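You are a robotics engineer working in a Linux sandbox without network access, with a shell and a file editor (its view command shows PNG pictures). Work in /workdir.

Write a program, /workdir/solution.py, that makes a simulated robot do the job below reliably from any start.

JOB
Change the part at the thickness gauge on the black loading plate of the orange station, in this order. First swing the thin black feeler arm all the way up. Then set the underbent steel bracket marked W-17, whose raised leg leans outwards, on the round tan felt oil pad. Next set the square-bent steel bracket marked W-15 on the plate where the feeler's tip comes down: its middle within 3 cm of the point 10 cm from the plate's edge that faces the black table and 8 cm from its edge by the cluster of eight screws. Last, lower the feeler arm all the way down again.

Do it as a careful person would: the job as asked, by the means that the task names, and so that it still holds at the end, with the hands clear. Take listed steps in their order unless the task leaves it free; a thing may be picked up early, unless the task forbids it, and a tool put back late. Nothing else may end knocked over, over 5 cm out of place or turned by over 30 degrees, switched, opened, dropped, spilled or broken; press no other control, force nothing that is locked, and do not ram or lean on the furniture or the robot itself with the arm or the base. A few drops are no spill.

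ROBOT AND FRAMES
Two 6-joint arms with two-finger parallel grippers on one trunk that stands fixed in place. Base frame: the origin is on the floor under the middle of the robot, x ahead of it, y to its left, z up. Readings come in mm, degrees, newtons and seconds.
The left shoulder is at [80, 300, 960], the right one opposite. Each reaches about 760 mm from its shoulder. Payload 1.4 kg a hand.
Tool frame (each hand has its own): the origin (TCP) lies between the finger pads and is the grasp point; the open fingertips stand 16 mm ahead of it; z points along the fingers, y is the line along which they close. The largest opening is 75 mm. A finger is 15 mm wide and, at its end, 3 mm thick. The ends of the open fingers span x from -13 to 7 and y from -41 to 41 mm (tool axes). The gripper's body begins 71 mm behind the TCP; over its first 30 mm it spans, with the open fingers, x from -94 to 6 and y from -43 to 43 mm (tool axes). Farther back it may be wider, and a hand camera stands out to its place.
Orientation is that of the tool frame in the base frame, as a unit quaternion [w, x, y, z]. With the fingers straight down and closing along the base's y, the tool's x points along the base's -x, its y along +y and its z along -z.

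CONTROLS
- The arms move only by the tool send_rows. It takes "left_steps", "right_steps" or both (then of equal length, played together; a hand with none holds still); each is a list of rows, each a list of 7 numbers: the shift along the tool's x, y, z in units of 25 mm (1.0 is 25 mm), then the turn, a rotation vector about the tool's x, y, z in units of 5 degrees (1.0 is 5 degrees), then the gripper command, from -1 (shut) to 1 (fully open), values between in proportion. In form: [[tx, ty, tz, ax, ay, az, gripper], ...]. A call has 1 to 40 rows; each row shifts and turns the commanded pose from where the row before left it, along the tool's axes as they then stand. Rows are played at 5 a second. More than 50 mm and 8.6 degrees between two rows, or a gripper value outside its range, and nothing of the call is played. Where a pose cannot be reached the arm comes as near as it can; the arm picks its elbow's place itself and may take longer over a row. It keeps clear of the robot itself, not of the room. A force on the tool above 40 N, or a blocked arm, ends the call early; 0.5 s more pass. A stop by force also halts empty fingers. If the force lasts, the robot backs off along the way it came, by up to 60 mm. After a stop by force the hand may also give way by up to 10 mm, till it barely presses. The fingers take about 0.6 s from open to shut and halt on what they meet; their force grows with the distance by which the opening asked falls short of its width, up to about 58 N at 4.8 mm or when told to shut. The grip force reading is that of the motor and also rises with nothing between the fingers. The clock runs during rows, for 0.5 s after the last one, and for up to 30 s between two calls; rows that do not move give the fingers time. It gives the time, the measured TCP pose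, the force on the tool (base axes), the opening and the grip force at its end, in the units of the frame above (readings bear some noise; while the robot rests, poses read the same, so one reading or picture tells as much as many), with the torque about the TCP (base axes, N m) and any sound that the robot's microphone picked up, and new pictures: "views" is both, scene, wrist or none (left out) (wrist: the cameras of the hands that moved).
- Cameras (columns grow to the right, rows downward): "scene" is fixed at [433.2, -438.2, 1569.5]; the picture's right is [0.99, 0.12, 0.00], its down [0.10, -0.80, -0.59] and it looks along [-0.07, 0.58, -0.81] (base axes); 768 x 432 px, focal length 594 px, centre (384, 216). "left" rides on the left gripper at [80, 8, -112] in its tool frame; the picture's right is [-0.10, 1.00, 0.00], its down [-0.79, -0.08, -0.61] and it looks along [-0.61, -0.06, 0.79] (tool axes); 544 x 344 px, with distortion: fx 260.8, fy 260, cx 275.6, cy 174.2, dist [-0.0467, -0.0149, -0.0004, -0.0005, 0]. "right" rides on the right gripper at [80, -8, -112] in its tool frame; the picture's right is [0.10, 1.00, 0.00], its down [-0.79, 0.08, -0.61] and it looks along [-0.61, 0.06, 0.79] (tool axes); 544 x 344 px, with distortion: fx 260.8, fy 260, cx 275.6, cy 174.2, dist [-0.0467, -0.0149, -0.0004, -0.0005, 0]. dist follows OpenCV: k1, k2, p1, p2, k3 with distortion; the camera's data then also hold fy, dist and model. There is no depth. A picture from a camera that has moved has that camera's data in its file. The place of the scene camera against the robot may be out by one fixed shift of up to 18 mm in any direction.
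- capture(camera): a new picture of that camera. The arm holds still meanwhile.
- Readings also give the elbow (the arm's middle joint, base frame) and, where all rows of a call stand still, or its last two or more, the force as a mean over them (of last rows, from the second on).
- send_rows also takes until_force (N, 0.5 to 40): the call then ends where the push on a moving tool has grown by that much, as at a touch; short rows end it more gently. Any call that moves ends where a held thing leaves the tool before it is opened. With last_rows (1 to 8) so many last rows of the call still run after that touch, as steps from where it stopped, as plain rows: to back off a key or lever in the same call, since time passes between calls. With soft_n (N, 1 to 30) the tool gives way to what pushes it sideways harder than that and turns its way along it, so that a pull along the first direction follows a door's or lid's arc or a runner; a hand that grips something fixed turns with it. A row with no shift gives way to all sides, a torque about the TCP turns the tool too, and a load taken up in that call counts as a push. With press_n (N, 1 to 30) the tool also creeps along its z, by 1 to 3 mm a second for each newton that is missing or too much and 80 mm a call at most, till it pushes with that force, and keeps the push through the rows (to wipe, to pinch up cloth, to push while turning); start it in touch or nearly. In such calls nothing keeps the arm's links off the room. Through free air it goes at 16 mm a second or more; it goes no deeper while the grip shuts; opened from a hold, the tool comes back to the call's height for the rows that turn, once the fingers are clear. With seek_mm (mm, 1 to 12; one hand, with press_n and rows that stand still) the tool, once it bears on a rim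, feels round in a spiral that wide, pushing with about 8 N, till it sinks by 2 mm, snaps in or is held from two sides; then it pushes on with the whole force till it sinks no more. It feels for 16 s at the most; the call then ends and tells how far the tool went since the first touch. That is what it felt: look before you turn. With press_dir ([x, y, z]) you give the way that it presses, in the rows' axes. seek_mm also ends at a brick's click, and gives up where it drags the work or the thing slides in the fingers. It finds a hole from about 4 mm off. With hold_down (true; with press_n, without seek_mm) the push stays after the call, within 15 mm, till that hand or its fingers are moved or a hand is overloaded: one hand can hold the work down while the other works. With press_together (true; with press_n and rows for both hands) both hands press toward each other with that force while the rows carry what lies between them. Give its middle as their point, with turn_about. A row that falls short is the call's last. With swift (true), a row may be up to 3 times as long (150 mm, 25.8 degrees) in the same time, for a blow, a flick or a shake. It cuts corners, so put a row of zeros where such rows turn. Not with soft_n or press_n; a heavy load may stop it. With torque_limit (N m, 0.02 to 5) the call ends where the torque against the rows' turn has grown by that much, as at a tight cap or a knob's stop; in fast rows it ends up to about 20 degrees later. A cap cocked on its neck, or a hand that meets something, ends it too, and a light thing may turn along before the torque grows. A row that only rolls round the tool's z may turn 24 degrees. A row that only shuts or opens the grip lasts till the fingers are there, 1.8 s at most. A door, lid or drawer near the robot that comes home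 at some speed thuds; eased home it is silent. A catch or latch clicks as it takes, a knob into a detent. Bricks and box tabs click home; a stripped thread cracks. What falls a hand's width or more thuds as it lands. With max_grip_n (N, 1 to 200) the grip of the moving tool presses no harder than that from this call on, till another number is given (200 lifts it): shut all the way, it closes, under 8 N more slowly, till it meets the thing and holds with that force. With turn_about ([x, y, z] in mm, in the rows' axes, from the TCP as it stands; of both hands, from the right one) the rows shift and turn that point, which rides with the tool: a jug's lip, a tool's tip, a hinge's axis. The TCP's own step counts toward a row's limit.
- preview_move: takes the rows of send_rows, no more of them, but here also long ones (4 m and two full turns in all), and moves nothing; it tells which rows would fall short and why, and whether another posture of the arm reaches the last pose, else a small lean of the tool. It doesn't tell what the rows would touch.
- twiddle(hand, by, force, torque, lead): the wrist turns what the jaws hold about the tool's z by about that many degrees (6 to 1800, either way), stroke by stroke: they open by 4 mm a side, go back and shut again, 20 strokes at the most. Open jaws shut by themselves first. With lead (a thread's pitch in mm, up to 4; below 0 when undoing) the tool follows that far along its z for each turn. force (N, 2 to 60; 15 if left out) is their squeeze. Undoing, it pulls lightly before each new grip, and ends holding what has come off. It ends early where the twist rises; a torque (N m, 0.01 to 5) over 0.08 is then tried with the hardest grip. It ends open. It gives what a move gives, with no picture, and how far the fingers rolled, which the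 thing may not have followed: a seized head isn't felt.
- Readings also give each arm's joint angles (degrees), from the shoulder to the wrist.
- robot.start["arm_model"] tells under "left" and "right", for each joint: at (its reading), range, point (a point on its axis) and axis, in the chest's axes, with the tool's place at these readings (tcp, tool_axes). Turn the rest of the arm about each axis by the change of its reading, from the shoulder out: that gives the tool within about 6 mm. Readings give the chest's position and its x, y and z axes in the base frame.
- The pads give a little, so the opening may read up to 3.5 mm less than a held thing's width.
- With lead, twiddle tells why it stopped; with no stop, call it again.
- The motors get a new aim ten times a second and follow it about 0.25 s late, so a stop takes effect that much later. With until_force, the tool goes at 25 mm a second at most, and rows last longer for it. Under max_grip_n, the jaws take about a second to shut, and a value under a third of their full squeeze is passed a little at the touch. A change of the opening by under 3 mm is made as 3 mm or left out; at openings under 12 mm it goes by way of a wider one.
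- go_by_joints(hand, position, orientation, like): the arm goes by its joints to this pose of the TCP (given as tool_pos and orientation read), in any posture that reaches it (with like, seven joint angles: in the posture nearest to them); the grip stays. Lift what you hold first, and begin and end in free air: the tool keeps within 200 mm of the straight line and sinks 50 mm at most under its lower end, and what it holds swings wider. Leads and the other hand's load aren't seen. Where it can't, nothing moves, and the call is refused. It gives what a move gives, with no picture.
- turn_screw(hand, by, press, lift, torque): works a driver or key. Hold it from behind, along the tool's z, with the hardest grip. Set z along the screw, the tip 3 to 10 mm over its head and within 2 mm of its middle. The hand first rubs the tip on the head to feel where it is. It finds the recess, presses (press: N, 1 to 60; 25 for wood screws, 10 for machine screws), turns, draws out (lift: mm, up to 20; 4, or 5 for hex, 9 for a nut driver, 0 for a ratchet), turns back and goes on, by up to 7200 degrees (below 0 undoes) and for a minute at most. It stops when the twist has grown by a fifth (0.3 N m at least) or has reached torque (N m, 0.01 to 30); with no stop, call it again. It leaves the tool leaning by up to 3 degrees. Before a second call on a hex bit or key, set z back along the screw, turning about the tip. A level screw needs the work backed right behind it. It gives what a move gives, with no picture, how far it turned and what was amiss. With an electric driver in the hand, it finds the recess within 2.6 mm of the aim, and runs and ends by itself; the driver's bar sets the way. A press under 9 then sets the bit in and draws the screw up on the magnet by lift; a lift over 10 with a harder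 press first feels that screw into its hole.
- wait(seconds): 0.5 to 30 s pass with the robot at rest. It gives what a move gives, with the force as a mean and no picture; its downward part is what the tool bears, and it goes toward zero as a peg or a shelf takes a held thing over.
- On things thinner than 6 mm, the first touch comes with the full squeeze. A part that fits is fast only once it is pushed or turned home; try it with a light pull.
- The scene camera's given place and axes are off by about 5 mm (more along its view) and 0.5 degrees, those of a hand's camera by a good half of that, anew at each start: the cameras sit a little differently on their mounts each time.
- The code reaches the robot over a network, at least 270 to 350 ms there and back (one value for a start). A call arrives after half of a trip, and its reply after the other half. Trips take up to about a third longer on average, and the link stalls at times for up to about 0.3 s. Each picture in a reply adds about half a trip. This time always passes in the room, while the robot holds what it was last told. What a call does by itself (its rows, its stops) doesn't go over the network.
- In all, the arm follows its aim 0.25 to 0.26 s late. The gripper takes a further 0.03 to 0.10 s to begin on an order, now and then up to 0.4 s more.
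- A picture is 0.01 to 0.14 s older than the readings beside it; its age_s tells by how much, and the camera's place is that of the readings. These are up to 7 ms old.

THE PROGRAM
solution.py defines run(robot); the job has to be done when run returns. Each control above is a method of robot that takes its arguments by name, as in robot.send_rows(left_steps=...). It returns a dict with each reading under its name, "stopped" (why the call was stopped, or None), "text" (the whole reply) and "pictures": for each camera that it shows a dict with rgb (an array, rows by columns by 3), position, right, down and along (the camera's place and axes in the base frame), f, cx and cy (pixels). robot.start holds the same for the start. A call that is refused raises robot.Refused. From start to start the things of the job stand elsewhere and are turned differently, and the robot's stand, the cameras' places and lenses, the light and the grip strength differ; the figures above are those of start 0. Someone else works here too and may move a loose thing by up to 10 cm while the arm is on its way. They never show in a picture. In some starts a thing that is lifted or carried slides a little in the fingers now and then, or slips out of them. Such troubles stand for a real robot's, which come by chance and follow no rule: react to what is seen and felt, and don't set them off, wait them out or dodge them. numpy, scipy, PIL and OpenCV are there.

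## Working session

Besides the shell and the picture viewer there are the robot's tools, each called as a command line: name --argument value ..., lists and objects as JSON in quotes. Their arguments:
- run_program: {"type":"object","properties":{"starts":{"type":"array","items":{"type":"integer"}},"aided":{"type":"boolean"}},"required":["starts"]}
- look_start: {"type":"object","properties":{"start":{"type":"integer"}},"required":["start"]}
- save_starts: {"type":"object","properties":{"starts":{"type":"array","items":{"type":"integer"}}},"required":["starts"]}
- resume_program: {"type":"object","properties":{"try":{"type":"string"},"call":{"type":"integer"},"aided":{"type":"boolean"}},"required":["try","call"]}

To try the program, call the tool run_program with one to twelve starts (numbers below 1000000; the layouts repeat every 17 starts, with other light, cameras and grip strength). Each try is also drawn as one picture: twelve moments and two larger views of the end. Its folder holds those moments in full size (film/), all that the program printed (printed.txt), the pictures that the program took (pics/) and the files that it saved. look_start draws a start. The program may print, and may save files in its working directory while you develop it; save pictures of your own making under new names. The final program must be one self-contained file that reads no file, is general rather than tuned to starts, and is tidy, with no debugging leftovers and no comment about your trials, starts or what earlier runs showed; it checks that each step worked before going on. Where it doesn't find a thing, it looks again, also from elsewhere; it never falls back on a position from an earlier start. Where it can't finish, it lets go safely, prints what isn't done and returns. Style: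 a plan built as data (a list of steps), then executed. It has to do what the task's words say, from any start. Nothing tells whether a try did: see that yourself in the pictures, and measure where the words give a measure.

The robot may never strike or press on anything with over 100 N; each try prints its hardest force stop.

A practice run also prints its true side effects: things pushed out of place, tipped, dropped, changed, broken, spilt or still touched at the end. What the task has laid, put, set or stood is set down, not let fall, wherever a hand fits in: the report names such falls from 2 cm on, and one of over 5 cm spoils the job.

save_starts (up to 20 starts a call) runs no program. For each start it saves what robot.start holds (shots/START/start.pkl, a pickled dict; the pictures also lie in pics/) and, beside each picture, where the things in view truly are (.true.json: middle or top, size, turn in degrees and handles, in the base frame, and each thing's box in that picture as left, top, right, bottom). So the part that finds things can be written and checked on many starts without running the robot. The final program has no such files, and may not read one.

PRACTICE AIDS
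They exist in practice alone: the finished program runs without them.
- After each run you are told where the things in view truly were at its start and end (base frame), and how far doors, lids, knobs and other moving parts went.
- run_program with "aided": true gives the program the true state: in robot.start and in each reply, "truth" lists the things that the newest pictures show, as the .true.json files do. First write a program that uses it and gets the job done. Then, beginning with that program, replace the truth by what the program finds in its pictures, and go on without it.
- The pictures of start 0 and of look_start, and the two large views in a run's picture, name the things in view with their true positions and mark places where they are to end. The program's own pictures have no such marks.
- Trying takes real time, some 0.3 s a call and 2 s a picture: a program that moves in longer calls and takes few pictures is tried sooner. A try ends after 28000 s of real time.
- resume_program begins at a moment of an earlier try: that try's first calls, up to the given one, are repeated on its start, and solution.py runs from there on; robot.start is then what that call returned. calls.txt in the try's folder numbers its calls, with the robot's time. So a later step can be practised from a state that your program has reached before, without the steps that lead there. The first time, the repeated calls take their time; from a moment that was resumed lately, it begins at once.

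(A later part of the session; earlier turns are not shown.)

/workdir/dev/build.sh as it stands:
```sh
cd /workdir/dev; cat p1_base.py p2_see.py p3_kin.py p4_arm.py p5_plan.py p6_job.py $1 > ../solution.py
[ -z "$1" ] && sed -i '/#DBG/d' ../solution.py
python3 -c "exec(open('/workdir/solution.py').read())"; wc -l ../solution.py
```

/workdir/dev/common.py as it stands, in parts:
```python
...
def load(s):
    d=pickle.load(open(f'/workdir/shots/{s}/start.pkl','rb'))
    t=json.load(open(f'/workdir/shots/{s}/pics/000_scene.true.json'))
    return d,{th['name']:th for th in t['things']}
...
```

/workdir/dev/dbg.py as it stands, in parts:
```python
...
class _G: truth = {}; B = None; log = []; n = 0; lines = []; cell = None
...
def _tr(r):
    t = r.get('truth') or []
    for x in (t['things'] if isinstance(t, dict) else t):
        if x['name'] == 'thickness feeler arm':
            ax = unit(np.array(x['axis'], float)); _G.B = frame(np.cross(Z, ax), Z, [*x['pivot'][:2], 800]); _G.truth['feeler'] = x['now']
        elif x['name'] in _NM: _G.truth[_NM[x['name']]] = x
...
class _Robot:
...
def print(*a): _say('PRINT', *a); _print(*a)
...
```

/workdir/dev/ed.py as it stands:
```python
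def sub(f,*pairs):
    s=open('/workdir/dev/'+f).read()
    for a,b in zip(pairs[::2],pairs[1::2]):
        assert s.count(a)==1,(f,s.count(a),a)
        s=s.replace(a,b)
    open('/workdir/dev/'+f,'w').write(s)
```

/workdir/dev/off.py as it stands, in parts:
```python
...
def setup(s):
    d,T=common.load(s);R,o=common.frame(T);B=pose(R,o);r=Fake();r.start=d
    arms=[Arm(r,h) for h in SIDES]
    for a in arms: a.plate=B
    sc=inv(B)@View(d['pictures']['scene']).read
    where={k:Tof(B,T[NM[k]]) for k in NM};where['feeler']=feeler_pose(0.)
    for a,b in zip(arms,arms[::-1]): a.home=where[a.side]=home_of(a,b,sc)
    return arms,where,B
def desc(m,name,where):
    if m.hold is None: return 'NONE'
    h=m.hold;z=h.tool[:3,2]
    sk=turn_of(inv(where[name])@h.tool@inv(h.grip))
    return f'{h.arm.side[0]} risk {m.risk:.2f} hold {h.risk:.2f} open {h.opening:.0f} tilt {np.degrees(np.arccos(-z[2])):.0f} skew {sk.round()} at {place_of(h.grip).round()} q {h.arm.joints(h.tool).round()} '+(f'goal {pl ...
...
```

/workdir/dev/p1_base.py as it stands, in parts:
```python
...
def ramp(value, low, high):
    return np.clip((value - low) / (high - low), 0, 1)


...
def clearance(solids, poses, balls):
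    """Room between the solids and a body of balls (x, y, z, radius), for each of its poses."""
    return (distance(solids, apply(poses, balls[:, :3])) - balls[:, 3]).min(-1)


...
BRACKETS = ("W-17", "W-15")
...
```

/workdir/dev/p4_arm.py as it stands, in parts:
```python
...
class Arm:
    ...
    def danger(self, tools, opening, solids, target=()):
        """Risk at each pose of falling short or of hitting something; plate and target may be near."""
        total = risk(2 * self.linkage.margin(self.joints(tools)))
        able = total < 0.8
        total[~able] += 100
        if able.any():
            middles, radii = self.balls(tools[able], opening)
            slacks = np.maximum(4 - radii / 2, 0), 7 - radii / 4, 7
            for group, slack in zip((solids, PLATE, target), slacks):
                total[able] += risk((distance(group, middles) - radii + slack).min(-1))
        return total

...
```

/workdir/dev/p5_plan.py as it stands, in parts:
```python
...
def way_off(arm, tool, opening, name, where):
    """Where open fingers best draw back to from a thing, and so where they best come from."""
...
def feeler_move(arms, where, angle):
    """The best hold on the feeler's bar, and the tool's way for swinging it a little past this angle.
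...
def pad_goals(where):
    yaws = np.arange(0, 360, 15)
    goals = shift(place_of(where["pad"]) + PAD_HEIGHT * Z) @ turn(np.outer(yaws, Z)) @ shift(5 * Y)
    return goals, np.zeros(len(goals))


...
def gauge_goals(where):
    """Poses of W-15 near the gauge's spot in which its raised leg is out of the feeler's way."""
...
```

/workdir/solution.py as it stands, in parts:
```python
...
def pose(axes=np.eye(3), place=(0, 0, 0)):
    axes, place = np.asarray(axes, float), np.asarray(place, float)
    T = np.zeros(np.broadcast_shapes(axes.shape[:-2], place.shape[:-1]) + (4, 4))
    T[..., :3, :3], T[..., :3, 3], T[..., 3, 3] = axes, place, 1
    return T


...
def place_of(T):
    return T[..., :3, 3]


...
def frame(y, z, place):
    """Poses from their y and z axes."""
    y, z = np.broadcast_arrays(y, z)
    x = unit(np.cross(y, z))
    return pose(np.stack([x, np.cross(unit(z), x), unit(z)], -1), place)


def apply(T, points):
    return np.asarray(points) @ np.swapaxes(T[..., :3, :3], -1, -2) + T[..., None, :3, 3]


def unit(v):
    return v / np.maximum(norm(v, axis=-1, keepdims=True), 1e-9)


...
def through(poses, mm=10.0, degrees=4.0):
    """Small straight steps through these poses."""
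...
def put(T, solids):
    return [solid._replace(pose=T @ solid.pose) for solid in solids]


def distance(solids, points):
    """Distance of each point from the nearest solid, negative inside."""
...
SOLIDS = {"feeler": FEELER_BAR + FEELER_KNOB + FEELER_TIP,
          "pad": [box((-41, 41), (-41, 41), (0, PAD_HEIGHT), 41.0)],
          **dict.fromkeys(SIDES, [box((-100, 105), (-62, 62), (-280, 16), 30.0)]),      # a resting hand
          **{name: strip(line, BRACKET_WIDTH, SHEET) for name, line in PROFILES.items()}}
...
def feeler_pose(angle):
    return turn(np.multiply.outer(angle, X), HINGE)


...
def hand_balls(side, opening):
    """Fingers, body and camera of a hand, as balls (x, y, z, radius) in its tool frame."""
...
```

```bash
cd /workdir/dev; cat off.py; cat > t20.py <<'EOF'
exec(open('/workdir/solution.py').read())
np.set_printoptions(suppress=True,precision=1,linewidth=170)
import json
t=json.load(open('/workdir/shots/16/pics/000_scene.true.json'))['things']
x=[x for x in t if x['name']=='thickness feeler arm'][0]
ax=unit(np.array(x['axis'],float));B=frame(np.cross(Z,ax),Z,[*x['pivot'][:2],800])
def T(p,q): return inv(B)@pose(Rotation.from_quat([*q[1:],q[0]]).as_matrix(),p)
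a=T([529.8,259.4,909.1],[0.042,0.029,0.999,0.013]);b=T([483.3,257.1,915.4],[0.079,0.029,0.996,0.01])
H=hand_balls('left',36)
for P in through([a,b],8):
    d=distance(put(feeler_pose(40.),SOLIDS['feeler']),apply(P,H[:,:3]))-H[:,3]
    print(place_of(P),'%.1f'%d.min(),H[d.argmin()],'knob top in tool',apply(inv(P)@feeler_pose(40.),[(0,223,53)]))
EOF
python3 t20.py
```

```text
exec(''.join(open(f).read() for f in('p1_base.py','p2_see.py','p3_kin.py','p4_arm.py','p5_plan.py','hd.py')))
class Fake: pass
def setup(s):
    d,T=common.load(s);R,o=common.frame(T);B=pose(R,o);r=Fake();r.start=d
    arms=[Arm(r,h) for h in SIDES]
    for a in arms: a.plate=B
    sc=inv(B)@View(d['pictures']['scene']).read
    where={k:Tof(B,T[NM[k]]) for k in NM};where['feeler']=feeler_pose(0.)
    for a,b in zip(arms,arms[::-1]): a.home=where[a.side]=home_of(a,b,sc)
    return arms,where,B
def desc(m,name,where):
    if m.hold is None: return 'NONE'
    h=m.hold;z=h.tool[:3,2]
    sk=turn_of(inv(where[name])@h.tool@inv(h.grip))
    return f'{h.arm.side[0]} risk {m.risk:.2f} hold {h.risk:.2f} open {h.opening:.0f} tilt {np.degrees(np.arccos(-z[2])):.0f} skew {sk.round()} at {place_of(h.grip).round()} q {h.arm.joints(h.tool).round()} '+(f'goal {place_of(m.goal)[:2].round()} {yaw_of(m.goal):.0f}' if name!='feeler' else f'end {h.arm.joints(m.goal[-1]).round()} roll {np.degrees(np.arccos(abs(h.grip[0,1]))):.0f} turn {norm(turn_of(m.goal[-1]@inv(h.tool))):.0f}')
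def plan(arms,where,out=print):
    t=time.time()
    down=lambda w: feeler_move(arms,w,0.).risk
    def w15(w,later=lambda w:0): return bracket_move(bracket_holds(arms,w,'W-15'),w,'W-15',gauge_goals,later)
    m1=feeler_move(arms,where,40.);out('  up  ',desc(m1,'feeler',where),'%.1fs'%(time.time()-t));where={**where,'feeler':feeler_pose(40.)}
    m2=bracket_move(bracket_holds(arms,where,'W-17'),where,'W-17',pad_goals,lambda w:risk_table(bracket_holds(arms,w,'W-15',2),w,'W-15',*gauge_goals(w)).min(initial=9));out('  W17 ',desc(m2,'W-17',where),'%.1fs'%(time.time()-t))
    where['W-17']=m2.goal if m2.hold else pad_goals(where)[0][0]
    m3=w15(where,down);out('  W15 ',desc(m3,'W-15',where),'%.1fs'%(time.time()-t))
    where['W-15']=m3.goal if m3.hold else gauge_goals(where)[0][0]
    m4=feeler_move(arms,where,0.);out('  down',desc(m4,'feeler',where),'%.1fs'%(time.time()-t))
    return m1,m2,m3,m4
if __name__=='__main__':
  for s in map(int,sys.argv[1:]):
    arms,where,B=setup(s)
    print(s,*[f'{place_of(B@a.home).round()} {a.joints(a.home).round()}' for a in arms],*[f'{k} {place_of(where[k])[:2].round()} {yaw_of(where[k]):.0f}' for k in NM])
    plan(arms,where)
[  1.4 100.2 109.1] 3.2 [ -6. -11. -79.  15.] knob top in tool [[  8.4  -0.3 -67.6]]
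[  1.  108.  110.2] 1.1 [ -6. -11. -79.  15.] knob top in tool [[ -0.    0.4 -65.9]]
[  0.6 115.7 111.2] 2.0 [ -6.  11. -79.  15.] knob top in tool [[ -8.4   1.2 -64. ]]
[  0.2 123.5 112.2] 6.5 [ -6.  11. -79.  15.] knob top in tool [[-16.7   1.9 -61.9]]
[ -0.1 131.2 113.3] 5.7 [-29.  22. -62.   7.] knob top in tool [[-25.    2.7 -59.6]]
[ -0.5 138.9 114.3] 5.3 [-39.4  29.8 -50.   11.8] knob top in tool [[-33.2   3.5 -57.1]]
[ -0.9 146.7 115.4] 5.4 [-34.6  28.4 -40.   10.4] knob top in tool [[-41.4   4.2 -54.4]]
```

```bash
cd /workdir/dev; cat > t21.py <<'EOF'
import sys
__name__='x'
exec(open('off.py').read())
for s in (0,1,2,4,5,10,16):
    arms,where,B=setup(s)
    for ang,w in ((40.,where),(0.,{**where,'feeler':feeler_pose(40.),'W-17':pad_goals(where)[0][0],'W-15':gauge_goals(where)[0][gauge_goals(where)[1].argmin()]})):
        m=feeler_move(arms,w,ang);h=m.hold
        H=hand_balls(h.arm.side,36);H=H[H[:,2]<-60]
        r=[]
        for tool,a in ((h.tool,40-ang),(m.goal[-2],ang)):
            ww={**w,'feeler':feeler_pose(a)}
            o=way_off(h.arm,tool,36,'feeler',ww)
            r.append('%.1f'%clearance(put(ww['feeler'],SOLIDS['feeler']),through([tool,*o.poses],3),H).min())
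        print(s,ang,r,desc(m,'feeler',w).split('skew')[0],place_of(h.grip).round(),desc(m,'feeler',w).split('end')[1])
EOF
python3 t21.py; cat > /tmp/e.py <<'EOF'
from ed import sub
sub('p4_arm.py','slacks = np.maximum(4 - radii / 2, 0), 7 - radii / 4, 7\n','slacks = np.maximum(4 - radii / 2, 0), 7 - radii / 4, 7 * ramp(radii, 15, 10)\n')
EOF
PYTHONPATH=. python3 /tmp/e.py; echo; python3 t21.py
```

```text
0 40.0 ['27.5', '27.5'] r risk 0.13 hold 0.11 open 36 tilt 41  [  0. 174.  30.]  [ 7. 52. 34. 78. 22. 73.] roll 30 turn 43
0 0.0 ['19.3', '19.3'] r risk 0.18 hold 0.15 open 36 tilt 23  [  1. 154.  26.]  [ 32.  35.  95.  11. -33.  76.] roll 30 turn 41
1 40.0 ['48.5', '48.5'] r risk 0.20 hold 0.16 open 36 tilt 45  [ -1. 174.  32.]  [ 4. 66. 26. 65. 56. 80.] roll 45 turn 43
1 0.0 ['10.0', '10.0'] r risk 0.30 hold 0.20 open 36 tilt 23  [  1. 154.  25.]  [ 36.  46.  79.  17. -46.  79.] roll 30 turn 41
2 40.0 ['33.7', '33.7'] r risk 0.12 hold 0.10 open 36 tilt 36  [ -0. 174.  31.]  [ 9. 47. 46. 73. 31. 74.] roll 30 turn 43
2 0.0 ['19.3', '19.3'] r risk 0.18 hold 0.15 open 36 tilt 23  [  1. 154.  26.]  [ 39.  34.  96.  15. -37.  82.] roll 30 turn 41
4 40.0 ['43.9', '46.9'] l risk 0.13 hold 0.11 open 36 tilt 50  [  0. 217.  36.]  [-34.  51.  27.  60.  -8.   9.] roll 0 turn 9
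4 0.0 ['19.3', '19.3'] r risk 0.19 hold 0.15 open 36 tilt 23  [  1. 154.  26.]  [ 39.  42.  80.  23. -38.  83.] roll 30 turn 41
5 40.0 ['48.5', '48.5'] r risk 0.20 hold 0.16 open 36 tilt 45  [ -1. 174.  32.]  [ 4. 66. 26. 65. 56. 80.] roll 45 turn 43
5 0.0 ['10.0', '10.0'] r risk 0.30 hold 0.20 open 36 tilt 23  [  1. 154.  25.]  [ 36.  46.  79.  17. -46.  79.] roll 30 turn 41
10 40.0 ['43.0', '45.2'] l risk 0.18 hold 0.16 open 36 tilt 30  [  0. 217.  38.]  [ 1. 32. 53. 73. -0.  1.] roll 0 turn 9
10 0.0 ['43.9', '43.2'] l risk 0.18 hold 0.14 open 36 tilt 10  [  0. 217.  36.]  [  2.   9. 122.  15.  -1.   1.] roll 0 turn 25
16 40.0 ['10.0', '9.4'] l risk 0.32 hold 0.17 open 36 tilt 52  [ -0. 154.  25.]  [ -1.  63.  10.  98.  -9. -12.] roll 15 turn 43
16 0.0 ['43.9', '43.2'] l risk 0.18 hold 0.14 open 36 tilt 10  [  0. 217.  36.]  [ -8.   9. 121.  15.   5.  -7.] roll 0 turn 25

0 40.0 ['27.5', '27.5'] r risk 0.13 hold 0.11 open 36 tilt 41  [  0. 174.  30.]  [ 7. 52. 34. 78. 22. 73.] roll 30 turn 43
0 0.0 ['19.3', '19.3'] r risk 0.18 hold 0.15 open 36 tilt 23  [  1. 154.  26.]  [ 32.  35.  95.  11. -33.  76.] roll 30 turn 41
1 40.0 ['48.5', '48.5'] r risk 0.20 hold 0.16 open 36 tilt 45  [ -1. 174.  32.]  [ 4. 66. 26. 65. 56. 80.] roll 45 turn 43
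1 0.0 ['10.0', '10.0'] r risk 0.30 hold 0.20 open 36 tilt 23  [  1. 154.  25.]  [ 36.  46.  79.  17. -46.  79.] roll 30 turn 41
2 40.0 ['33.7', '33.7'] r risk 0.12 hold 0.10 open 36 tilt 36  [ -0. 174.  31.]  [ 9. 47. 46. 73. 31. 74.] roll 30 turn 43
2 0.0 ['19.3', '19.3'] r risk 0.18 hold 0.15 open 36 tilt 23  [  1. 154.  26.]  [ 39.  34.  96.  15. -37.  82.] roll 30 turn 41
4 40.0 ['43.9', '46.9'] l risk 0.13 hold 0.11 open 36 tilt 50  [  0. 217.  36.]  [-34.  51.  27.  60.  -8.   9.] roll 0 turn 9
4 0.0 ['19.3', '19.3'] r risk 0.19 hold 0.15 open 36 tilt 23  [  1. 154.  26.]  [ 39.  42.  80.  23. -38.  83.] roll 30 turn 41
5 40.0 ['48.5', '48.5'] r risk 0.20 hold 0.16 open 36 tilt 45  [ -1. 174.  32.]  [ 4. 66. 26. 65. 56. 80.] roll 45 turn 43
5 0.0 ['10.0', '10.0'] r risk 0.30 hold 0.20 open 36 tilt 23  [  1. 154.  25.]  [ 36.  46.  79.  17. -46.  79.] roll 30 turn 41
10 40.0 ['43.0', '45.2'] l risk 0.18 hold 0.16 open 36 tilt 30  [  0. 217.  38.]  [ 1. 32. 53. 73. -0.  1.] roll 0 turn 9
10 0.0 ['43.9', '43.2'] l risk 0.18 hold 0.14 open 36 tilt 10  [  0. 217.  36.]  [  2.   9. 122.  15.  -1.   1.] roll 0 turn 25
16 40.0 ['10.0', '9.4'] l risk 0.32 hold 0.17 open 36 tilt 52  [ -0. 154.  25.]  [ -1.  63.  10.  98.  -9. -12.] roll 15 turn 43
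16 0.0 ['43.9', '43.2'] l risk 0.18 hold 0.14 open 36 tilt 10  [  0. 217.  36.]  [ -8.   9. 121.  15.   5.  -7.] roll 0 turn 25
```

```bash
cd /workdir/dev; export OMP_NUM_THREADS=1 OPENBLAS_NUM_THREADS=1; (python3 off.py $(seq 0 16) > /tmp/new.txt &) ; sleep 5; sed "s/open(f).read()/open(f).read().replace('7 * ramp(radii, 15, 10)','7')/" off.py > /tmp/off_old.py; PYTHONPATH=. python3 /tmp/off_old.py $(seq 0 16) > /tmp/old.txt; sleep 10; wc -l /tmp/old.txt /tmp/new.txt; diff <(sed 's/ [0-9.]*s$//' /tmp/old.txt) <(sed 's/ [0-9.]*s$//' /tmp/new.txt) | cut -c1-170; bash build.sh dbg.py
```

```text
0 /tmp/old.txt
0 /tmp/new.txt
0 total
1456 ../solution.pyTraceback (most recent call last):
  File "/tmp/off_old.py", line 1, in <module>
    exec(''.join(open(f).read().replace('7 * ramp(radii, 15, 10)','7') for f in('p1_base.py','p2_see.py','p3_kin.py','p4_arm.py','p5_plan.py','hd.py')))
    ~~~~^^^^^^^^^^^^^^^^^^^^^^^^^^^^^^^^^^^^^^^^^^^^^^^^^^^^^^^^^^^^^^^^^^^^^^^^^^^^^^^^^^^^^^^^^^^^^^^^^^^^^^^^^^^^^^^^^^^^^^^^^^^^^^^^^^^^^^^^^^^^^^^^
  File "<string>", line 17, in <module>
ModuleNotFoundError: No module named 'cv2'
```

run_program --starts '[220,237,254]' --aided true

```text
start 220: the program ran to its end; ended at 189 s after 95 calls; force stops 0; side effects: none; picture: runs/019_start220/film.png
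truly, at the start (base frame, mm): thickness feeler arm middle [516.0, 258.0, 808.0], turned to -0.0 degrees (shut 0.0, open 40.0); underbent steel bracket middle [391.0, 300.0, 817.0], turned -99.0 degrees; felt oil pad middle [334.0, 403.0, 809.0], turned -81.0 degrees; steel angle bracket middle [504.0, 362.0, 820.0], turned 118.0 degrees; thickness feeler spot top [390.0, 275.0, 800.0], turned 90.0 degrees
truly, at the end (base frame, mm): thickness feeler arm middle [517.0, 258.0, 810.0], turned to 0.5 degrees (shut 0.0, open 40.0); underbent steel bracket middle [341.0, 400.0, 836.0], turned -136.0 degrees; felt oil pad middle [334.0, 403.0, 809.0], turned -81.0 degrees; steel angle bracket middle [417.0, 271.0, 820.0], turned 79.0 degrees; thickness feeler spot top [390.0, 275.0, 800.0], turned 90.0 degrees
truly, parts that move: thickness feeler arm turns from 0 (shut) to 40 (open) degrees: -0 at the start, -0 to 40 on the way, 0.5 at the end
Step: swing the feeler arm all the way up
Step: set W-17 on the oil pad
Step: set W-15 at the gauge
Step: lower the feeler arm all the way
The job is done.

start 237: the program ran to its end; ended at 210 s after 101 calls; force stops 0; side effects: none; picture: runs/019_start237/film.png
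truly, at the start (base frame, mm): thickness feeler arm middle [516.0, 258.0, 808.0], turned to -0.0 degrees (shut 0.0, open 40.0); underbent steel bracket middle [391.0, 300.0, 817.0], turned -99.0 degrees; felt oil pad middle [334.0, 403.0, 809.0], turned -81.0 degrees; steel angle bracket middle [504.0, 362.0, 820.0], turned 118.0 degrees; thickness feeler spot top [390.0, 275.0, 800.0], turned 90.0 degrees
truly, at the end (base frame, mm): thickness feeler arm middle [517.0, 258.0, 810.0], turned to 0.5 degrees (shut 0.0, open 40.0); underbent steel bracket middle [342.0, 403.0, 836.0], turned -152.0 degrees; felt oil pad middle [334.0, 403.0, 809.0], turned -81.0 degrees; steel angle bracket middle [414.0, 271.0, 820.0], turned 90.0 degrees; thickness feeler spot top [390.0, 275.0, 800.0], turned 90.0 degrees
truly, parts that move: thickness feeler arm turns from 0 (shut) to 40 (open) degrees: -0 at the start, -0 to 39.9 on the way, 0.5 at the end
Step: swing the feeler arm all the way up
Step: set W-17 on the oil pad
Step: set W-15 at the gauge
Step: lower the feeler arm all the way
The job is done.

start 254: the program ran to its end; ended at 195 s after 97 calls; force stops 0; side effects: none; picture: runs/019_start254/film.png
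truly, at the start (base frame, mm): thickness feeler arm middle [516.0, 258.0, 808.0], turned to -0.0 degrees (shut 0.0, open 40.0); underbent steel bracket middle [391.0, 300.0, 817.0], turned -99.0 degrees; felt oil pad middle [334.0, 403.0, 809.0], turned -81.0 degrees; steel angle bracket middle [504.0, 362.0, 820.0], turned 118.0 degrees; thickness feeler spot top [390.0, 275.0, 800.0], turned 90.0 degrees
truly, at the end (base frame, mm): thickness feeler arm middle [517.0, 258.0, 810.0], turned to 0.5 degrees (shut 0.0, open 40.0); underbent steel bracket middle [337.0, 410.0, 836.0], turned -16.0 degrees; felt oil pad middle [334.0, 403.0, 809.0], turned -81.0 degrees; steel angle bracket middle [418.0, 272.0, 820.0], turned 90.0 degrees; thickness feeler spot top [390.0, 275.0, 800.0], turned 90.0 degrees
truly, parts that move: thickness feeler arm turns from 0 (shut) to 40 (open) degrees: -0 at the start, -0 to 39.7 on the way, 0.5 at the end
Step: swing the feeler arm all the way up
Step: set W-17 on the oil pad
Step: set W-15 at the gauge
Step: lower the feeler arm all the way
The job is done.
```

```bash
cd /workdir/dev; export OMP_NUM_THREADS=1 OPENBLAS_NUM_THREADS=1; cp /tmp/off_old.py off_old.py; python3 off_old.py $(seq 0 16) > /tmp/old.txt; wc -l /tmp/old.txt /tmp/new.txt; diff <(sed 's/ [0-9.]*s$//' /tmp/old.txt) <(sed 's/ [0-9.]*s$//' /tmp/new.txt) | cut -c1-170; python3 scan.py 019; for s in 220 237 254; do grep -m1 TAKE ../runs/019_start$s/trace.txt; grep LOCATE ../runs/019_start$s/trace.txt | cut -d'|' -f1; done
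```

```text
   85 /tmp/old.txt
   85 /tmp/new.txt
  170 total
019_start220 #13 feeler l r0.39 o36; #22 miss [  3  22 -27]; #24 miss [ -0   4 -11]; #29 W-17 l r0.36 o75 cpu 39
019_start237 #13 feeler l r0.38 o36; #22 miss [  2  15 -16]; #24 miss [-1  4 -9]; #29 loc W-15 e194 q-0.03; #35 W-17 l r0.28 o56; #45 inhand err [-2  1  4] slid [11  0 -2] [-0  6  0] q0.64 cpu 52
019_start254 #13 feeler l r0.40 o36; #22 miss [  2  18 -13]; #29 W-17 l r0.36 o75 cpu 38
TAKE feeler left risk 0.39 open 36 tilt 40 skew [-0  0  0] at [  0 174  30] cpu 7
 #13 LOCATE feeler -0.4 q0.25/292 [true -0.0] 
 #29 LOCATE feeler 39.7 q0.36/287 [true 39.7] 
 #54 LOCATE feeler 39.7 q0.36/288 [true 39.7] 
 #79 LOCATE feeler 39.8 q0.37/256 [true 39.7] 
 #95 LOCATE feeler 0.4 q0.22/292 [true 0.5] 
TAKE feeler left risk 0.38 open 36 tilt 40 skew [-0  0  0] at [  0 174  30] cpu 7
 #13 LOCATE feeler 0.2 q0.16/292 [true -0.0] 
 #29 LOCATE feeler 39.2 q0.31/272 [true 39.7] 
 #35 LOCATE feeler 39.3 q0.32/454 [true 39.7] 
 #60 LOCATE feeler 39.0 q0.32/254 [true 39.7] 
 #85 LOCATE feeler 39.1 q0.30/257 [true 39.7] 
 #101 LOCATE feeler 0.7 q0.16/292 [true 0.5] 
TAKE feeler left risk 0.40 open 36 tilt 40 skew [-0  0  0] at [  0 174  30] cpu 7
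 #13 LOCATE feeler -0.4 q0.25/292 [true -0.0] 
 #29 LOCATE feeler 39.6 q0.31/272 [true 39.7] 
 #54 LOCATE feeler 39.6 q0.32/273 [true 39.7] 
 #81 LOCATE feeler 39.6 q0.34/247 [true 39.7] 
 #97 LOCATE feeler 0.4 q0.22/292 [true 0.5] 
```

```bash
cd /workdir/dev; rm off_old.py; cat > /tmp/e.py <<'EOF'
import sys; sys.path.insert(0,'.')
from ed import sub
sub('p4_arm.py','"""Risk at each pose of falling short or of hitting something; plate and target may be near."""','"""Risk at each pose of falling short or of a knock; the fingers may be near plate and target."""')
EOF
python3 /tmp/e.py; bash build.sh; cp ../solution.py sol_v2.py; grep -c DBG ../solution.py; python3 -c "print([(s,s%17) for s in range(3400,3424)])"
```

```text
1377 ../solution.py
0
[(3400, 0), (3401, 1), (3402, 2), (3403, 3), (3404, 4), (3405, 5), (3406, 6), (3407, 7), (3408, 8), (3409, 9), (3410, 10), (3411, 11), (3412, 12), (3413, 13), (3414, 14), (3415, 15), (3416, 16), (3417, 0), (3418, 1), (3419, 2), (3420, 3), (3421, 4), (3422, 5), (3423, 6)]
```

run_program --starts '[3400,3401,3402,3403,3404,3405,3406,3407,3408,3409,3410,3411]'

```text
start 3400: the program ran to its end; ended at 199 s after 99 calls; force stops 0; side effects: none; picture: runs/020_start3400/film.png
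truly, at the start (base frame, mm): thickness feeler arm middle [547.0, -112.0, 808.0], turned to -0.0 degrees (shut 0.0, open 40.0); underbent steel bracket middle [447.0, 32.0, 817.0], turned -178.0 degrees; felt oil pad middle [529.0, 116.0, 809.0], turned 123.0 degrees; steel angle bracket middle [595.0, -35.0, 820.0], turned 87.0 degrees; thickness feeler spot top [470.0, -11.0, 800.0], turned 45.0 degrees; thin steel cover plate middle [732.0, -378.0, 761.0], turned 41.0 degrees; third sensor pin middle [508.0, -652.0, 767.0], slid to -0.0 (shut 0.0, open 0.0); wide jaw gripper middle [158.0, 627.0, 735.0], turned 45.0 degrees
truly, at the end (base frame, mm): thickness feeler arm middle [548.0, -112.0, 810.0], turned to 0.5 degrees (shut 0.0, open 40.0); underbent steel bracket middle [529.0, 111.0, 836.0], turned 163.0 degrees; felt oil pad middle [529.0, 116.0, 809.0], turned 123.0 degrees; steel angle bracket middle [501.0, -35.0, 820.0], turned -4.0 degrees; thickness feeler spot top [470.0, -11.0, 800.0], turned 45.0 degrees
truly, parts that move: thickness feeler arm turns from 0 (shut) to 40 (open) degrees: -0 at the start, -0 to 40 on the way, 0.5 at the end; third sensor pin slides from 0 (shut) to 0 (open) mm: -0 at the start, -0 to -0 on the way, -0 at the end
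Step: swing the feeler arm all the way up
Step: set W-17 on the oil pad
Step: set W-15 at the gauge
Step: lower the feeler arm all the way
The job is done.

start 3401: the program ran to its end; ended at 238 s after 119 calls; force stops 0; side effects: none; picture: runs/020_start3401/film.png
truly, at the start (base frame, mm): thickness feeler arm middle [583.0, -76.0, 808.0], turned to -0.0 degrees (shut 0.0, open 40.0); underbent steel bracket middle [493.0, 59.0, 817.0], turned -164.0 degrees; felt oil pad middle [565.0, 158.0, 809.0], turned 148.0 degrees; steel angle bracket middle [631.0, 55.0, 820.0], turned -47.0 degrees; thickness feeler spot top [506.0, 25.0, 800.0], turned 45.0 degrees; thin steel cover plate middle [767.0, -343.0, 761.0], turned 41.0 degrees; wide jaw gripper middle [193.0, 663.0, 735.0], turned 45.0 degrees
truly, at the end (base frame, mm): thickness feeler arm middle [583.0, -77.0, 810.0], turned to 0.5 degrees (shut 0.0, open 40.0); underbent steel bracket middle [562.0, 152.0, 836.0], turned 164.0 degrees; felt oil pad middle [565.0, 158.0, 809.0], turned 148.0 degrees; steel angle bracket middle [532.0, 5.0, 820.0], turned 5.0 degrees; thickness feeler spot top [506.0, 25.0, 800.0], turned 45.0 degrees
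truly, parts that move: thickness feeler arm turns from 0 (shut) to 40 (open) degrees: -0 at the start, -0 to 40 on the way, 0.5 at the end
Step: swing the feeler arm all the way up
Step: set W-17 on the oil pad
Step: set W-15 at the gauge
Step: set W-15 at the gauge
Step: lower the feeler arm all the way
The job is done.

start 3402: the program ran to its end; ended at 206 s after 97 calls; force stops 0; side effects: none; picture: runs/020_start3402/film.png
truly, at the start (base frame, mm): thickness feeler arm middle [512.0, -76.0, 808.0], turned to -0.0 degrees (shut 0.0, open 40.0); underbent steel bracket middle [501.0, 7.0, 817.0], turned -42.0 degrees; felt oil pad middle [463.0, 132.0, 809.0], turned 128.0 degrees; steel angle bracket middle [576.0, 45.0, 820.0], turned 144.0 degrees; thickness feeler spot top [435.0, 25.0, 800.0], turned 45.0 degrees; thin steel cover plate middle [697.0, -343.0, 761.0], turned 41.0 degrees; third sensor pin middle [473.0, -616.0, 767.0], slid to -0.0 (shut 0.0, open 0.0); degreaser pad middle [815.0, -260.0, 776.0], turned 45.0 degrees; thick steel cover plate middle [795.0, -449.0, 761.0], turned 50.0 degrees
truly, at the end (base frame, mm): thickness feeler arm middle [512.0, -77.0, 810.0], turned to 0.5 degrees (shut 0.0, open 40.0); underbent steel bracket middle [466.0, 137.0, 836.0], turned 15.0 degrees; felt oil pad middle [463.0, 132.0, 809.0], turned 128.0 degrees; steel angle bracket middle [446.0, -1.0, 820.0], turned 55.0 degrees; thickness feeler spot top [435.0, 25.0, 800.0], turned 45.0 degrees
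truly, parts that move: thickness feeler arm turns from 0 (shut) to 40 (open) degrees: -0 at the start, -0 to 40 on the way, 0.5 at the end; third sensor pin slides from 0 (shut) to 0 (open) mm: -0 at the start, -0 to -0 on the way, -0 at the end
Step: swing the feeler arm all the way up
Step: set W-17 on the oil pad
Step: set W-15 at the gauge
Step: lower the feeler arm all the way
The job is done.

start 3403: the program ran to its end; ended at 263 s after 127 calls; force stops 0; side effects: none; picture: runs/020_start3403/film.png
truly, at the start (base frame, mm): thickness feeler arm middle [547.0, -112.0, 808.0], turned to -0.0 degrees (shut 0.0, open 40.0); underbent steel bracket middle [430.0, 31.0, 817.0], turned 88.0 degrees; felt oil pad middle [564.0, 87.0, 809.0], turned -144.0 degrees; steel angle bracket middle [609.0, 2.0, 820.0], turned -47.0 degrees; thickness feeler spot top [470.0, -11.0, 800.0], turned 45.0 degrees; thin steel cover plate middle [732.0, -378.0, 761.0], turned 41.0 degrees; third sensor pin middle [508.0, -652.0, 767.0], slid to -0.0 (shut 0.0, open 0.0)
truly, at the end (base frame, mm): thickness feeler arm middle [548.0, -112.0, 810.0], turned to 0.5 degrees (shut 0.0, open 40.0); underbent steel bracket middle [560.0, 89.0, 836.0], turned 59.0 degrees; felt oil pad middle [564.0, 87.0, 809.0], turned -144.0 degrees; steel angle bracket middle [497.0, -36.0, 820.0], turned -13.0 degrees; thickness feeler spot top [470.0, -11.0, 800.0], turned 45.0 degrees
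truly, parts that move: thickness feeler arm turns from 0 (shut) to 40 (open) degrees: -0 at the start, -0 to 40 on the way, 0.5 at the end; third sensor pin slides from 0 (shut) to 0 (open) mm: -0 at the start, -0 to -0 on the way, -0 at the end
Step: swing the feeler arm all the way up
Step: set W-17 on the oil pad
Trouble: something on the plate has been moved
Step: set W-17 on the oil pad
Step: set W-15 at the gauge
Step: set W-15 at the gauge
Step: lower the feeler arm all the way
The job is done.

start 3404: the program ran to its end; ended at 211 s after 107 calls; force stops 0; side effects: none; picture: runs/020_start3404/film.png
truly, at the start (base frame, mm): thickness feeler arm middle [547.0, -41.0, 808.0], turned to -0.0 degrees (shut 0.0, open 40.0); underbent steel bracket middle [463.0, 97.0, 817.0], turned 38.0 degrees; felt oil pad middle [541.0, 165.0, 809.0], turned -52.0 degrees; steel angle bracket middle [596.0, 59.0, 820.0], turned 157.0 degrees; thickness feeler spot top [470.0, 60.0, 800.0], turned 45.0 degrees; thin steel cover plate middle [732.0, -308.0, 761.0], turned 41.0 degrees
truly, at the end (base frame, mm): thickness feeler arm middle [548.0, -41.0, 810.0], turned to 0.5 degrees (shut 0.0, open 40.0); underbent steel bracket middle [541.0, 167.0, 836.0], turned 75.0 degrees; felt oil pad middle [541.0, 165.0, 809.0], turned -52.0 degrees; steel angle bracket middle [486.0, 20.0, 820.0], turned 134.0 degrees; thickness feeler spot top [470.0, 60.0, 800.0], turned 45.0 degrees
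truly, parts that move: thickness feeler arm turns from 0 (shut) to 40 (open) degrees: -0 at the start, -0 to 40 on the way, 0.5 at the end
Step: swing the feeler arm all the way up
Step: set W-17 on the oil pad
Step: set W-15 at the gauge
Trouble: something on the plate has been moved
Step: set W-15 at the gauge
Step: lower the feeler arm all the way
The job is done.

start 3405: the program ran to its end; ended at 194 s after 99 calls; force stops 0; side effects: none; picture: runs/020_start3405/film.png
truly, at the start (base frame, mm): thickness feeler arm middle [583.0, -76.0, 808.0], turned to -0.0 degrees (shut 0.0, open 40.0); underbent steel bracket middle [475.0, 53.0, 817.0], turned 146.0 degrees; felt oil pad middle [571.0, 120.0, 809.0], turned 2.0 degrees; steel angle bracket middle [607.0, 2.0, 820.0], turned 116.0 degrees; thickness feeler spot top [506.0, 25.0, 800.0], turned 45.0 degrees; thin steel cover plate middle [767.0, -343.0, 761.0], turned 41.0 degrees; wide jaw gripper middle [193.0, 663.0, 735.0], turned 45.0 degrees
truly, at the end (base frame, mm): thickness feeler arm middle [583.0, -77.0, 810.0], turned to 0.5 degrees (shut 0.0, open 40.0); underbent steel bracket middle [569.0, 112.0, 836.0], turned 150.0 degrees; felt oil pad middle [571.0, 120.0, 809.0], turned 2.0 degrees; steel angle bracket middle [521.0, -11.0, 820.0], turned 135.0 degrees; thickness feeler spot top [506.0, 25.0, 800.0], turned 45.0 degrees
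truly, parts that move: thickness feeler arm turns from 0 (shut) to 40 (open) degrees: -0 at the start, -0 to 40 on the way, 0.5 at the end
Step: swing the feeler arm all the way up
Step: set W-17 on the oil pad
Step: set W-15 at the gauge
Step: lower the feeler arm all the way
The job is done.

start 3406: the program ran to its end; ended at 201 s after 99 calls; force stops 0; side effects: none; picture: runs/020_start3406/film.png
truly, at the start (base frame, mm): thickness feeler arm middle [547.0, -112.0, 808.0], turned to -0.0 degrees (shut 0.0, open 40.0); underbent steel bracket middle [489.0, 6.0, 817.0], turned -141.0 degrees; felt oil pad middle [546.0, 102.0, 809.0], turned 152.0 degrees; steel angle bracket middle [607.0, -27.0, 820.0], turned -19.0 degrees; thickness feeler spot top [470.0, -11.0, 800.0], turned 45.0 degrees; thin steel cover plate middle [732.0, -378.0, 761.0], turned 41.0 degrees; third sensor pin middle [508.0, -652.0, 767.0], slid to -0.0 (shut 0.0, open 0.0)
truly, at the end (base frame, mm): thickness feeler arm middle [548.0, -112.0, 810.0], turned to 0.5 degrees (shut 0.0, open 40.0); underbent steel bracket middle [550.0, 99.0, 836.0], turned -135.0 degrees; felt oil pad middle [546.0, 102.0, 809.0], turned 152.0 degrees; steel angle bracket middle [498.0, -32.0, 820.0], turned -4.0 degrees; thickness feeler spot top [470.0, -11.0, 800.0], turned 45.0 degrees
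truly, parts that move: thickness feeler arm turns from 0 (shut) to 40 (open) degrees: -0 at the start, -0 to 40 on the way, 0.5 at the end; third sensor pin slides from 0 (shut) to 0 (open) mm: -0 at the start, -0 to -0 on the way, -0 at the end
Step: swing the feeler arm all the way up
Step: set W-17 on the oil pad
Step: set W-15 at the gauge
Step: lower the feeler arm all the way
The job is done.

start 3407: the program ran to its end; ended at 199 s after 104 calls; force stops 0; side effects: none; picture: runs/020_start3407/film.png
truly, at the start (base frame, mm): thickness feeler arm middle [547.0, -112.0, 808.0], turned to -0.0 degrees (shut 0.0, open 40.0); underbent steel bracket middle [470.0, 4.0, 817.0], turned -88.0 degrees; felt oil pad middle [546.0, 99.0, 809.0], turned -60.0 degrees; steel angle bracket middle [588.0, -19.0, 820.0], turned 29.0 degrees; thickness feeler spot top [470.0, -11.0, 800.0], turned 45.0 degrees; thin steel cover plate middle [732.0, -378.0, 761.0], turned 41.0 degrees; third sensor pin middle [508.0, -652.0, 767.0], slid to -0.0 (shut 0.0, open 0.0); wide jaw gripper middle [158.0, 627.0, 735.0], turned 45.0 degrees
truly, at the end (base frame, mm): thickness feeler arm middle [548.0, -112.0, 810.0], turned to 0.5 degrees (shut 0.0, open 40.0); underbent steel bracket middle [550.0, 106.0, 836.0], turned -31.0 degrees; felt oil pad middle [546.0, 99.0, 809.0], turned -60.0 degrees; steel angle bracket middle [495.0, -39.0, 820.0], turned -15.0 degrees; thickness feeler spot top [470.0, -11.0, 800.0], turned 45.0 degrees
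truly, parts that move: thickness feeler arm turns from 0 (shut) to 40 (open) degrees: -0 at the start, -0 to 40 on the way, 0.5 at the end; third sensor pin slides from 0 (shut) to 0 (open) mm: -0 at the start, -0 to -0 on the way, -0 at the end
Step: swing the feeler arm all the way up
Step: set W-17 on the oil pad
Step: set W-15 at the gauge
Step: lower the feeler arm all the way
The job is done.

start 3408: the program ran to its end; ended at 194 s after 97 calls; force stops 0; side effects: none; picture: runs/020_start3408/film.png
truly, at the start (base frame, mm): thickness feeler arm middle [512.0, -76.0, 808.0], turned to -0.0 degrees (shut 0.0, open 40.0); underbent steel bracket middle [407.0, 50.0, 817.0], turned 55.0 degrees; felt oil pad middle [490.0, 115.0, 809.0], turned -106.0 degrees; steel angle bracket middle [546.0, 25.0, 820.0], turned -44.0 degrees; thickness feeler spot top [435.0, 25.0, 800.0], turned 45.0 degrees; thin steel cover plate middle [697.0, -343.0, 761.0], turned 41.0 degrees; third sensor pin middle [473.0, -616.0, 767.0], slid to -0.0 (shut 0.0, open 0.0); degreaser pad middle [815.0, -260.0, 776.0], turned 45.0 degrees; thick steel cover plate middle [795.0, -449.0, 761.0], turned 50.0 degrees
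truly, at the end (base frame, mm): thickness feeler arm middle [512.0, -77.0, 810.0], turned to 0.5 degrees (shut 0.0, open 40.0); underbent steel bracket middle [486.0, 114.0, 836.0], turned 106.0 degrees; felt oil pad middle [490.0, 115.0, 809.0], turned -106.0 degrees; steel angle bracket middle [459.0, -2.0, 820.0], turned -15.0 degrees; thickness feeler spot top [435.0, 25.0, 800.0], turned 45.0 degrees
truly, parts that move: thickness feeler arm turns from 0 (shut) to 40 (open) degrees: -0 at the start, -0 to 40 on the way, 0.5 at the end; third sensor pin slides from 0 (shut) to 0 (open) mm: -0 at the start, -0 to -0 on the way, -0 at the end
Step: swing the feeler arm all the way up
Step: set W-17 on the oil pad
Step: set W-15 at the gauge
Step: lower the feeler arm all the way
The job is done.

start 3409: the program ran to its end; ended at 200 s after 99 calls; force stops 0; side effects: none; picture: runs/020_start3409/film.png
truly, at the start (base frame, mm): thickness feeler arm middle [547.0, -112.0, 808.0], turned to -0.0 degrees (shut 0.0, open 40.0); underbent steel bracket middle [461.0, 4.0, 817.0], turned 45.0 degrees; felt oil pad middle [544.0, 92.0, 809.0], turned -90.0 degrees; steel angle bracket middle [571.0, -65.0, 820.0], turned 9.0 degrees; thickness feeler spot top [470.0, -11.0, 800.0], turned 45.0 degrees; thin steel cover plate middle [732.0, -378.0, 761.0], turned 41.0 degrees; third sensor pin middle [508.0, -652.0, 767.0], slid to -0.0 (shut 0.0, open 0.0); wide jaw gripper middle [158.0, 627.0, 735.0], turned 45.0 degrees
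truly, at the end (base frame, mm): thickness feeler arm middle [548.0, -112.0, 810.0], turned to 0.5 degrees (shut 0.0, open 40.0); underbent steel bracket middle [541.0, 95.0, 836.0], turned 60.0 degrees; felt oil pad middle [544.0, 92.0, 809.0], turned -90.0 degrees; steel angle bracket middle [492.0, -31.0, 820.0], turned 26.0 degrees; thickness feeler spot top [470.0, -11.0, 800.0], turned 45.0 degrees
truly, parts that move: thickness feeler arm turns from 0 (shut) to 40 (open) degrees: -0 at the start, -0 to 40 on the way, 0.5 at the end; third sensor pin slides from 0 (shut) to 0 (open) mm: -0 at the start, -0 to -0 on the way, -0 at the end
Step: swing the feeler arm all the way up
Step: set W-17 on the oil pad
Step: set W-15 at the gauge
Step: lower the feeler arm all the way
The job is done.

start 3410: the program ran to its end; ended at 186 s after 95 calls; force stops 0; side effects: none; picture: runs/020_start3410/film.png
truly, at the start (base frame, mm): thickness feeler arm middle [516.0, 308.0, 808.0], turned to -0.0 degrees (shut 0.0, open 40.0); underbent steel bracket middle [430.0, 346.0, 817.0], turned 91.0 degrees; felt oil pad middle [322.0, 453.0, 809.0], turned -13.0 degrees; steel angle bracket middle [462.0, 453.0, 820.0], turned 85.0 degrees; thickness feeler spot top [390.0, 325.0, 800.0], turned 90.0 degrees
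truly, at the end (base frame, mm): thickness feeler arm middle [517.0, 308.0, 810.0], turned to 0.5 degrees (shut 0.0, open 40.0); underbent steel bracket middle [320.0, 451.0, 836.0], turned 135.0 degrees; felt oil pad middle [322.0, 453.0, 809.0], turned -13.0 degrees; steel angle bracket middle [433.0, 325.0, 820.0], turned -8.0 degrees; thickness feeler spot top [390.0, 325.0, 800.0], turned 90.0 degrees
truly, parts that move: thickness feeler arm turns from 0 (shut) to 40 (open) degrees: -0 at the start, -0 to 40 on the way, 0.5 at the end
Step: swing the feeler arm all the way up
Step: set W-17 on the oil pad
Step: set W-15 at the gauge
Step: lower the feeler arm all the way
The job is done.

start 3411: the program ran to its end; ended at 207 s after 102 calls; force stops 0; side effects: none; picture: runs/020_start3411/film.png
truly, at the start (base frame, mm): thickness feeler arm middle [547.0, -112.0, 808.0], turned to -0.0 degrees (shut 0.0, open 40.0); underbent steel bracket middle [433.0, 22.0, 817.0], turned 31.0 degrees; felt oil pad middle [499.0, 115.0, 809.0], turned -54.0 degrees; steel angle bracket middle [578.0, -24.0, 820.0], turned 163.0 degrees; thickness feeler spot top [470.0, -11.0, 800.0], turned 45.0 degrees; thin steel cover plate middle [732.0, -378.0, 761.0], turned 41.0 degrees; third sensor pin middle [508.0, -652.0, 767.0], slid to -0.0 (shut 0.0, open 0.0)
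truly, at the end (base frame, mm): thickness feeler arm middle [548.0, -112.0, 810.0], turned to 0.5 degrees (shut 0.0, open 40.0); underbent steel bracket middle [496.0, 116.0, 836.0], turned 76.0 degrees; felt oil pad middle [499.0, 115.0, 809.0], turned -54.0 degrees; steel angle bracket middle [485.0, -46.0, 820.0], turned 135.0 degrees; thickness feeler spot top [470.0, -11.0, 800.0], turned 45.0 degrees
truly, parts that move: thickness feeler arm turns from 0 (shut) to 40 (open) degrees: -0 at the start, -0 to 40 on the way, 0.5 at the end; third sensor pin slides from 0 (shut) to 0 (open) mm: -0 at the start, -0 to -0 on the way, -0 at the end
Step: swing the feeler arm all the way up
Step: set W-17 on the oil pad
Step: set W-15 at the gauge
Step: lower the feeler arm all the way
The job is done.
```

```bash
cd /workdir/dev; cat dbg.py > dbg_drop.py; cat >> dbg_drop.py <<'EOF'
# fault injection: lose each bracket once while it is carried
_G.dropped = set()
_getattr = _Robot.__getattr__
def _ga(s, k):
    f = _getattr(s, k)
    if k != 'send_rows': return f
    def call(**kw):
        c = _G.cell; name = c.touched
        if not hasattr(_G, 'dice'): _G.dice = np.random.default_rng(int(np.asarray(s.start['pictures']['scene']['rgb']).sum()))
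        key = 'left_steps' if 'left_steps' in kw else 'right_steps'
        if name in BRACKETS and name not in c.where and name not in _G.dropped and norm(np.array(kw[key])[:, :3], axis=1).sum() * 25 > 45:
            _G.dropped.add(name)
            rows = kw[key][:max(2, int(_G.dice.uniform(0.15, 0.9) * len(kw[key])))][:30]
            g = rows[-1][6]
            r = dict(f(**{key: rows + [[0] * 6 + [min(g + 0.55, 1)]] * 4 + [[0] * 6 + [g]] * 3}))
            r['stopped'] = 'injected drop of ' + name
            return r
        return f(**kw)
    return call
_Robot.__getattr__ = _ga
EOF
bash build.sh dbg_drop.py
```

```text
1476 ../solution.py
```

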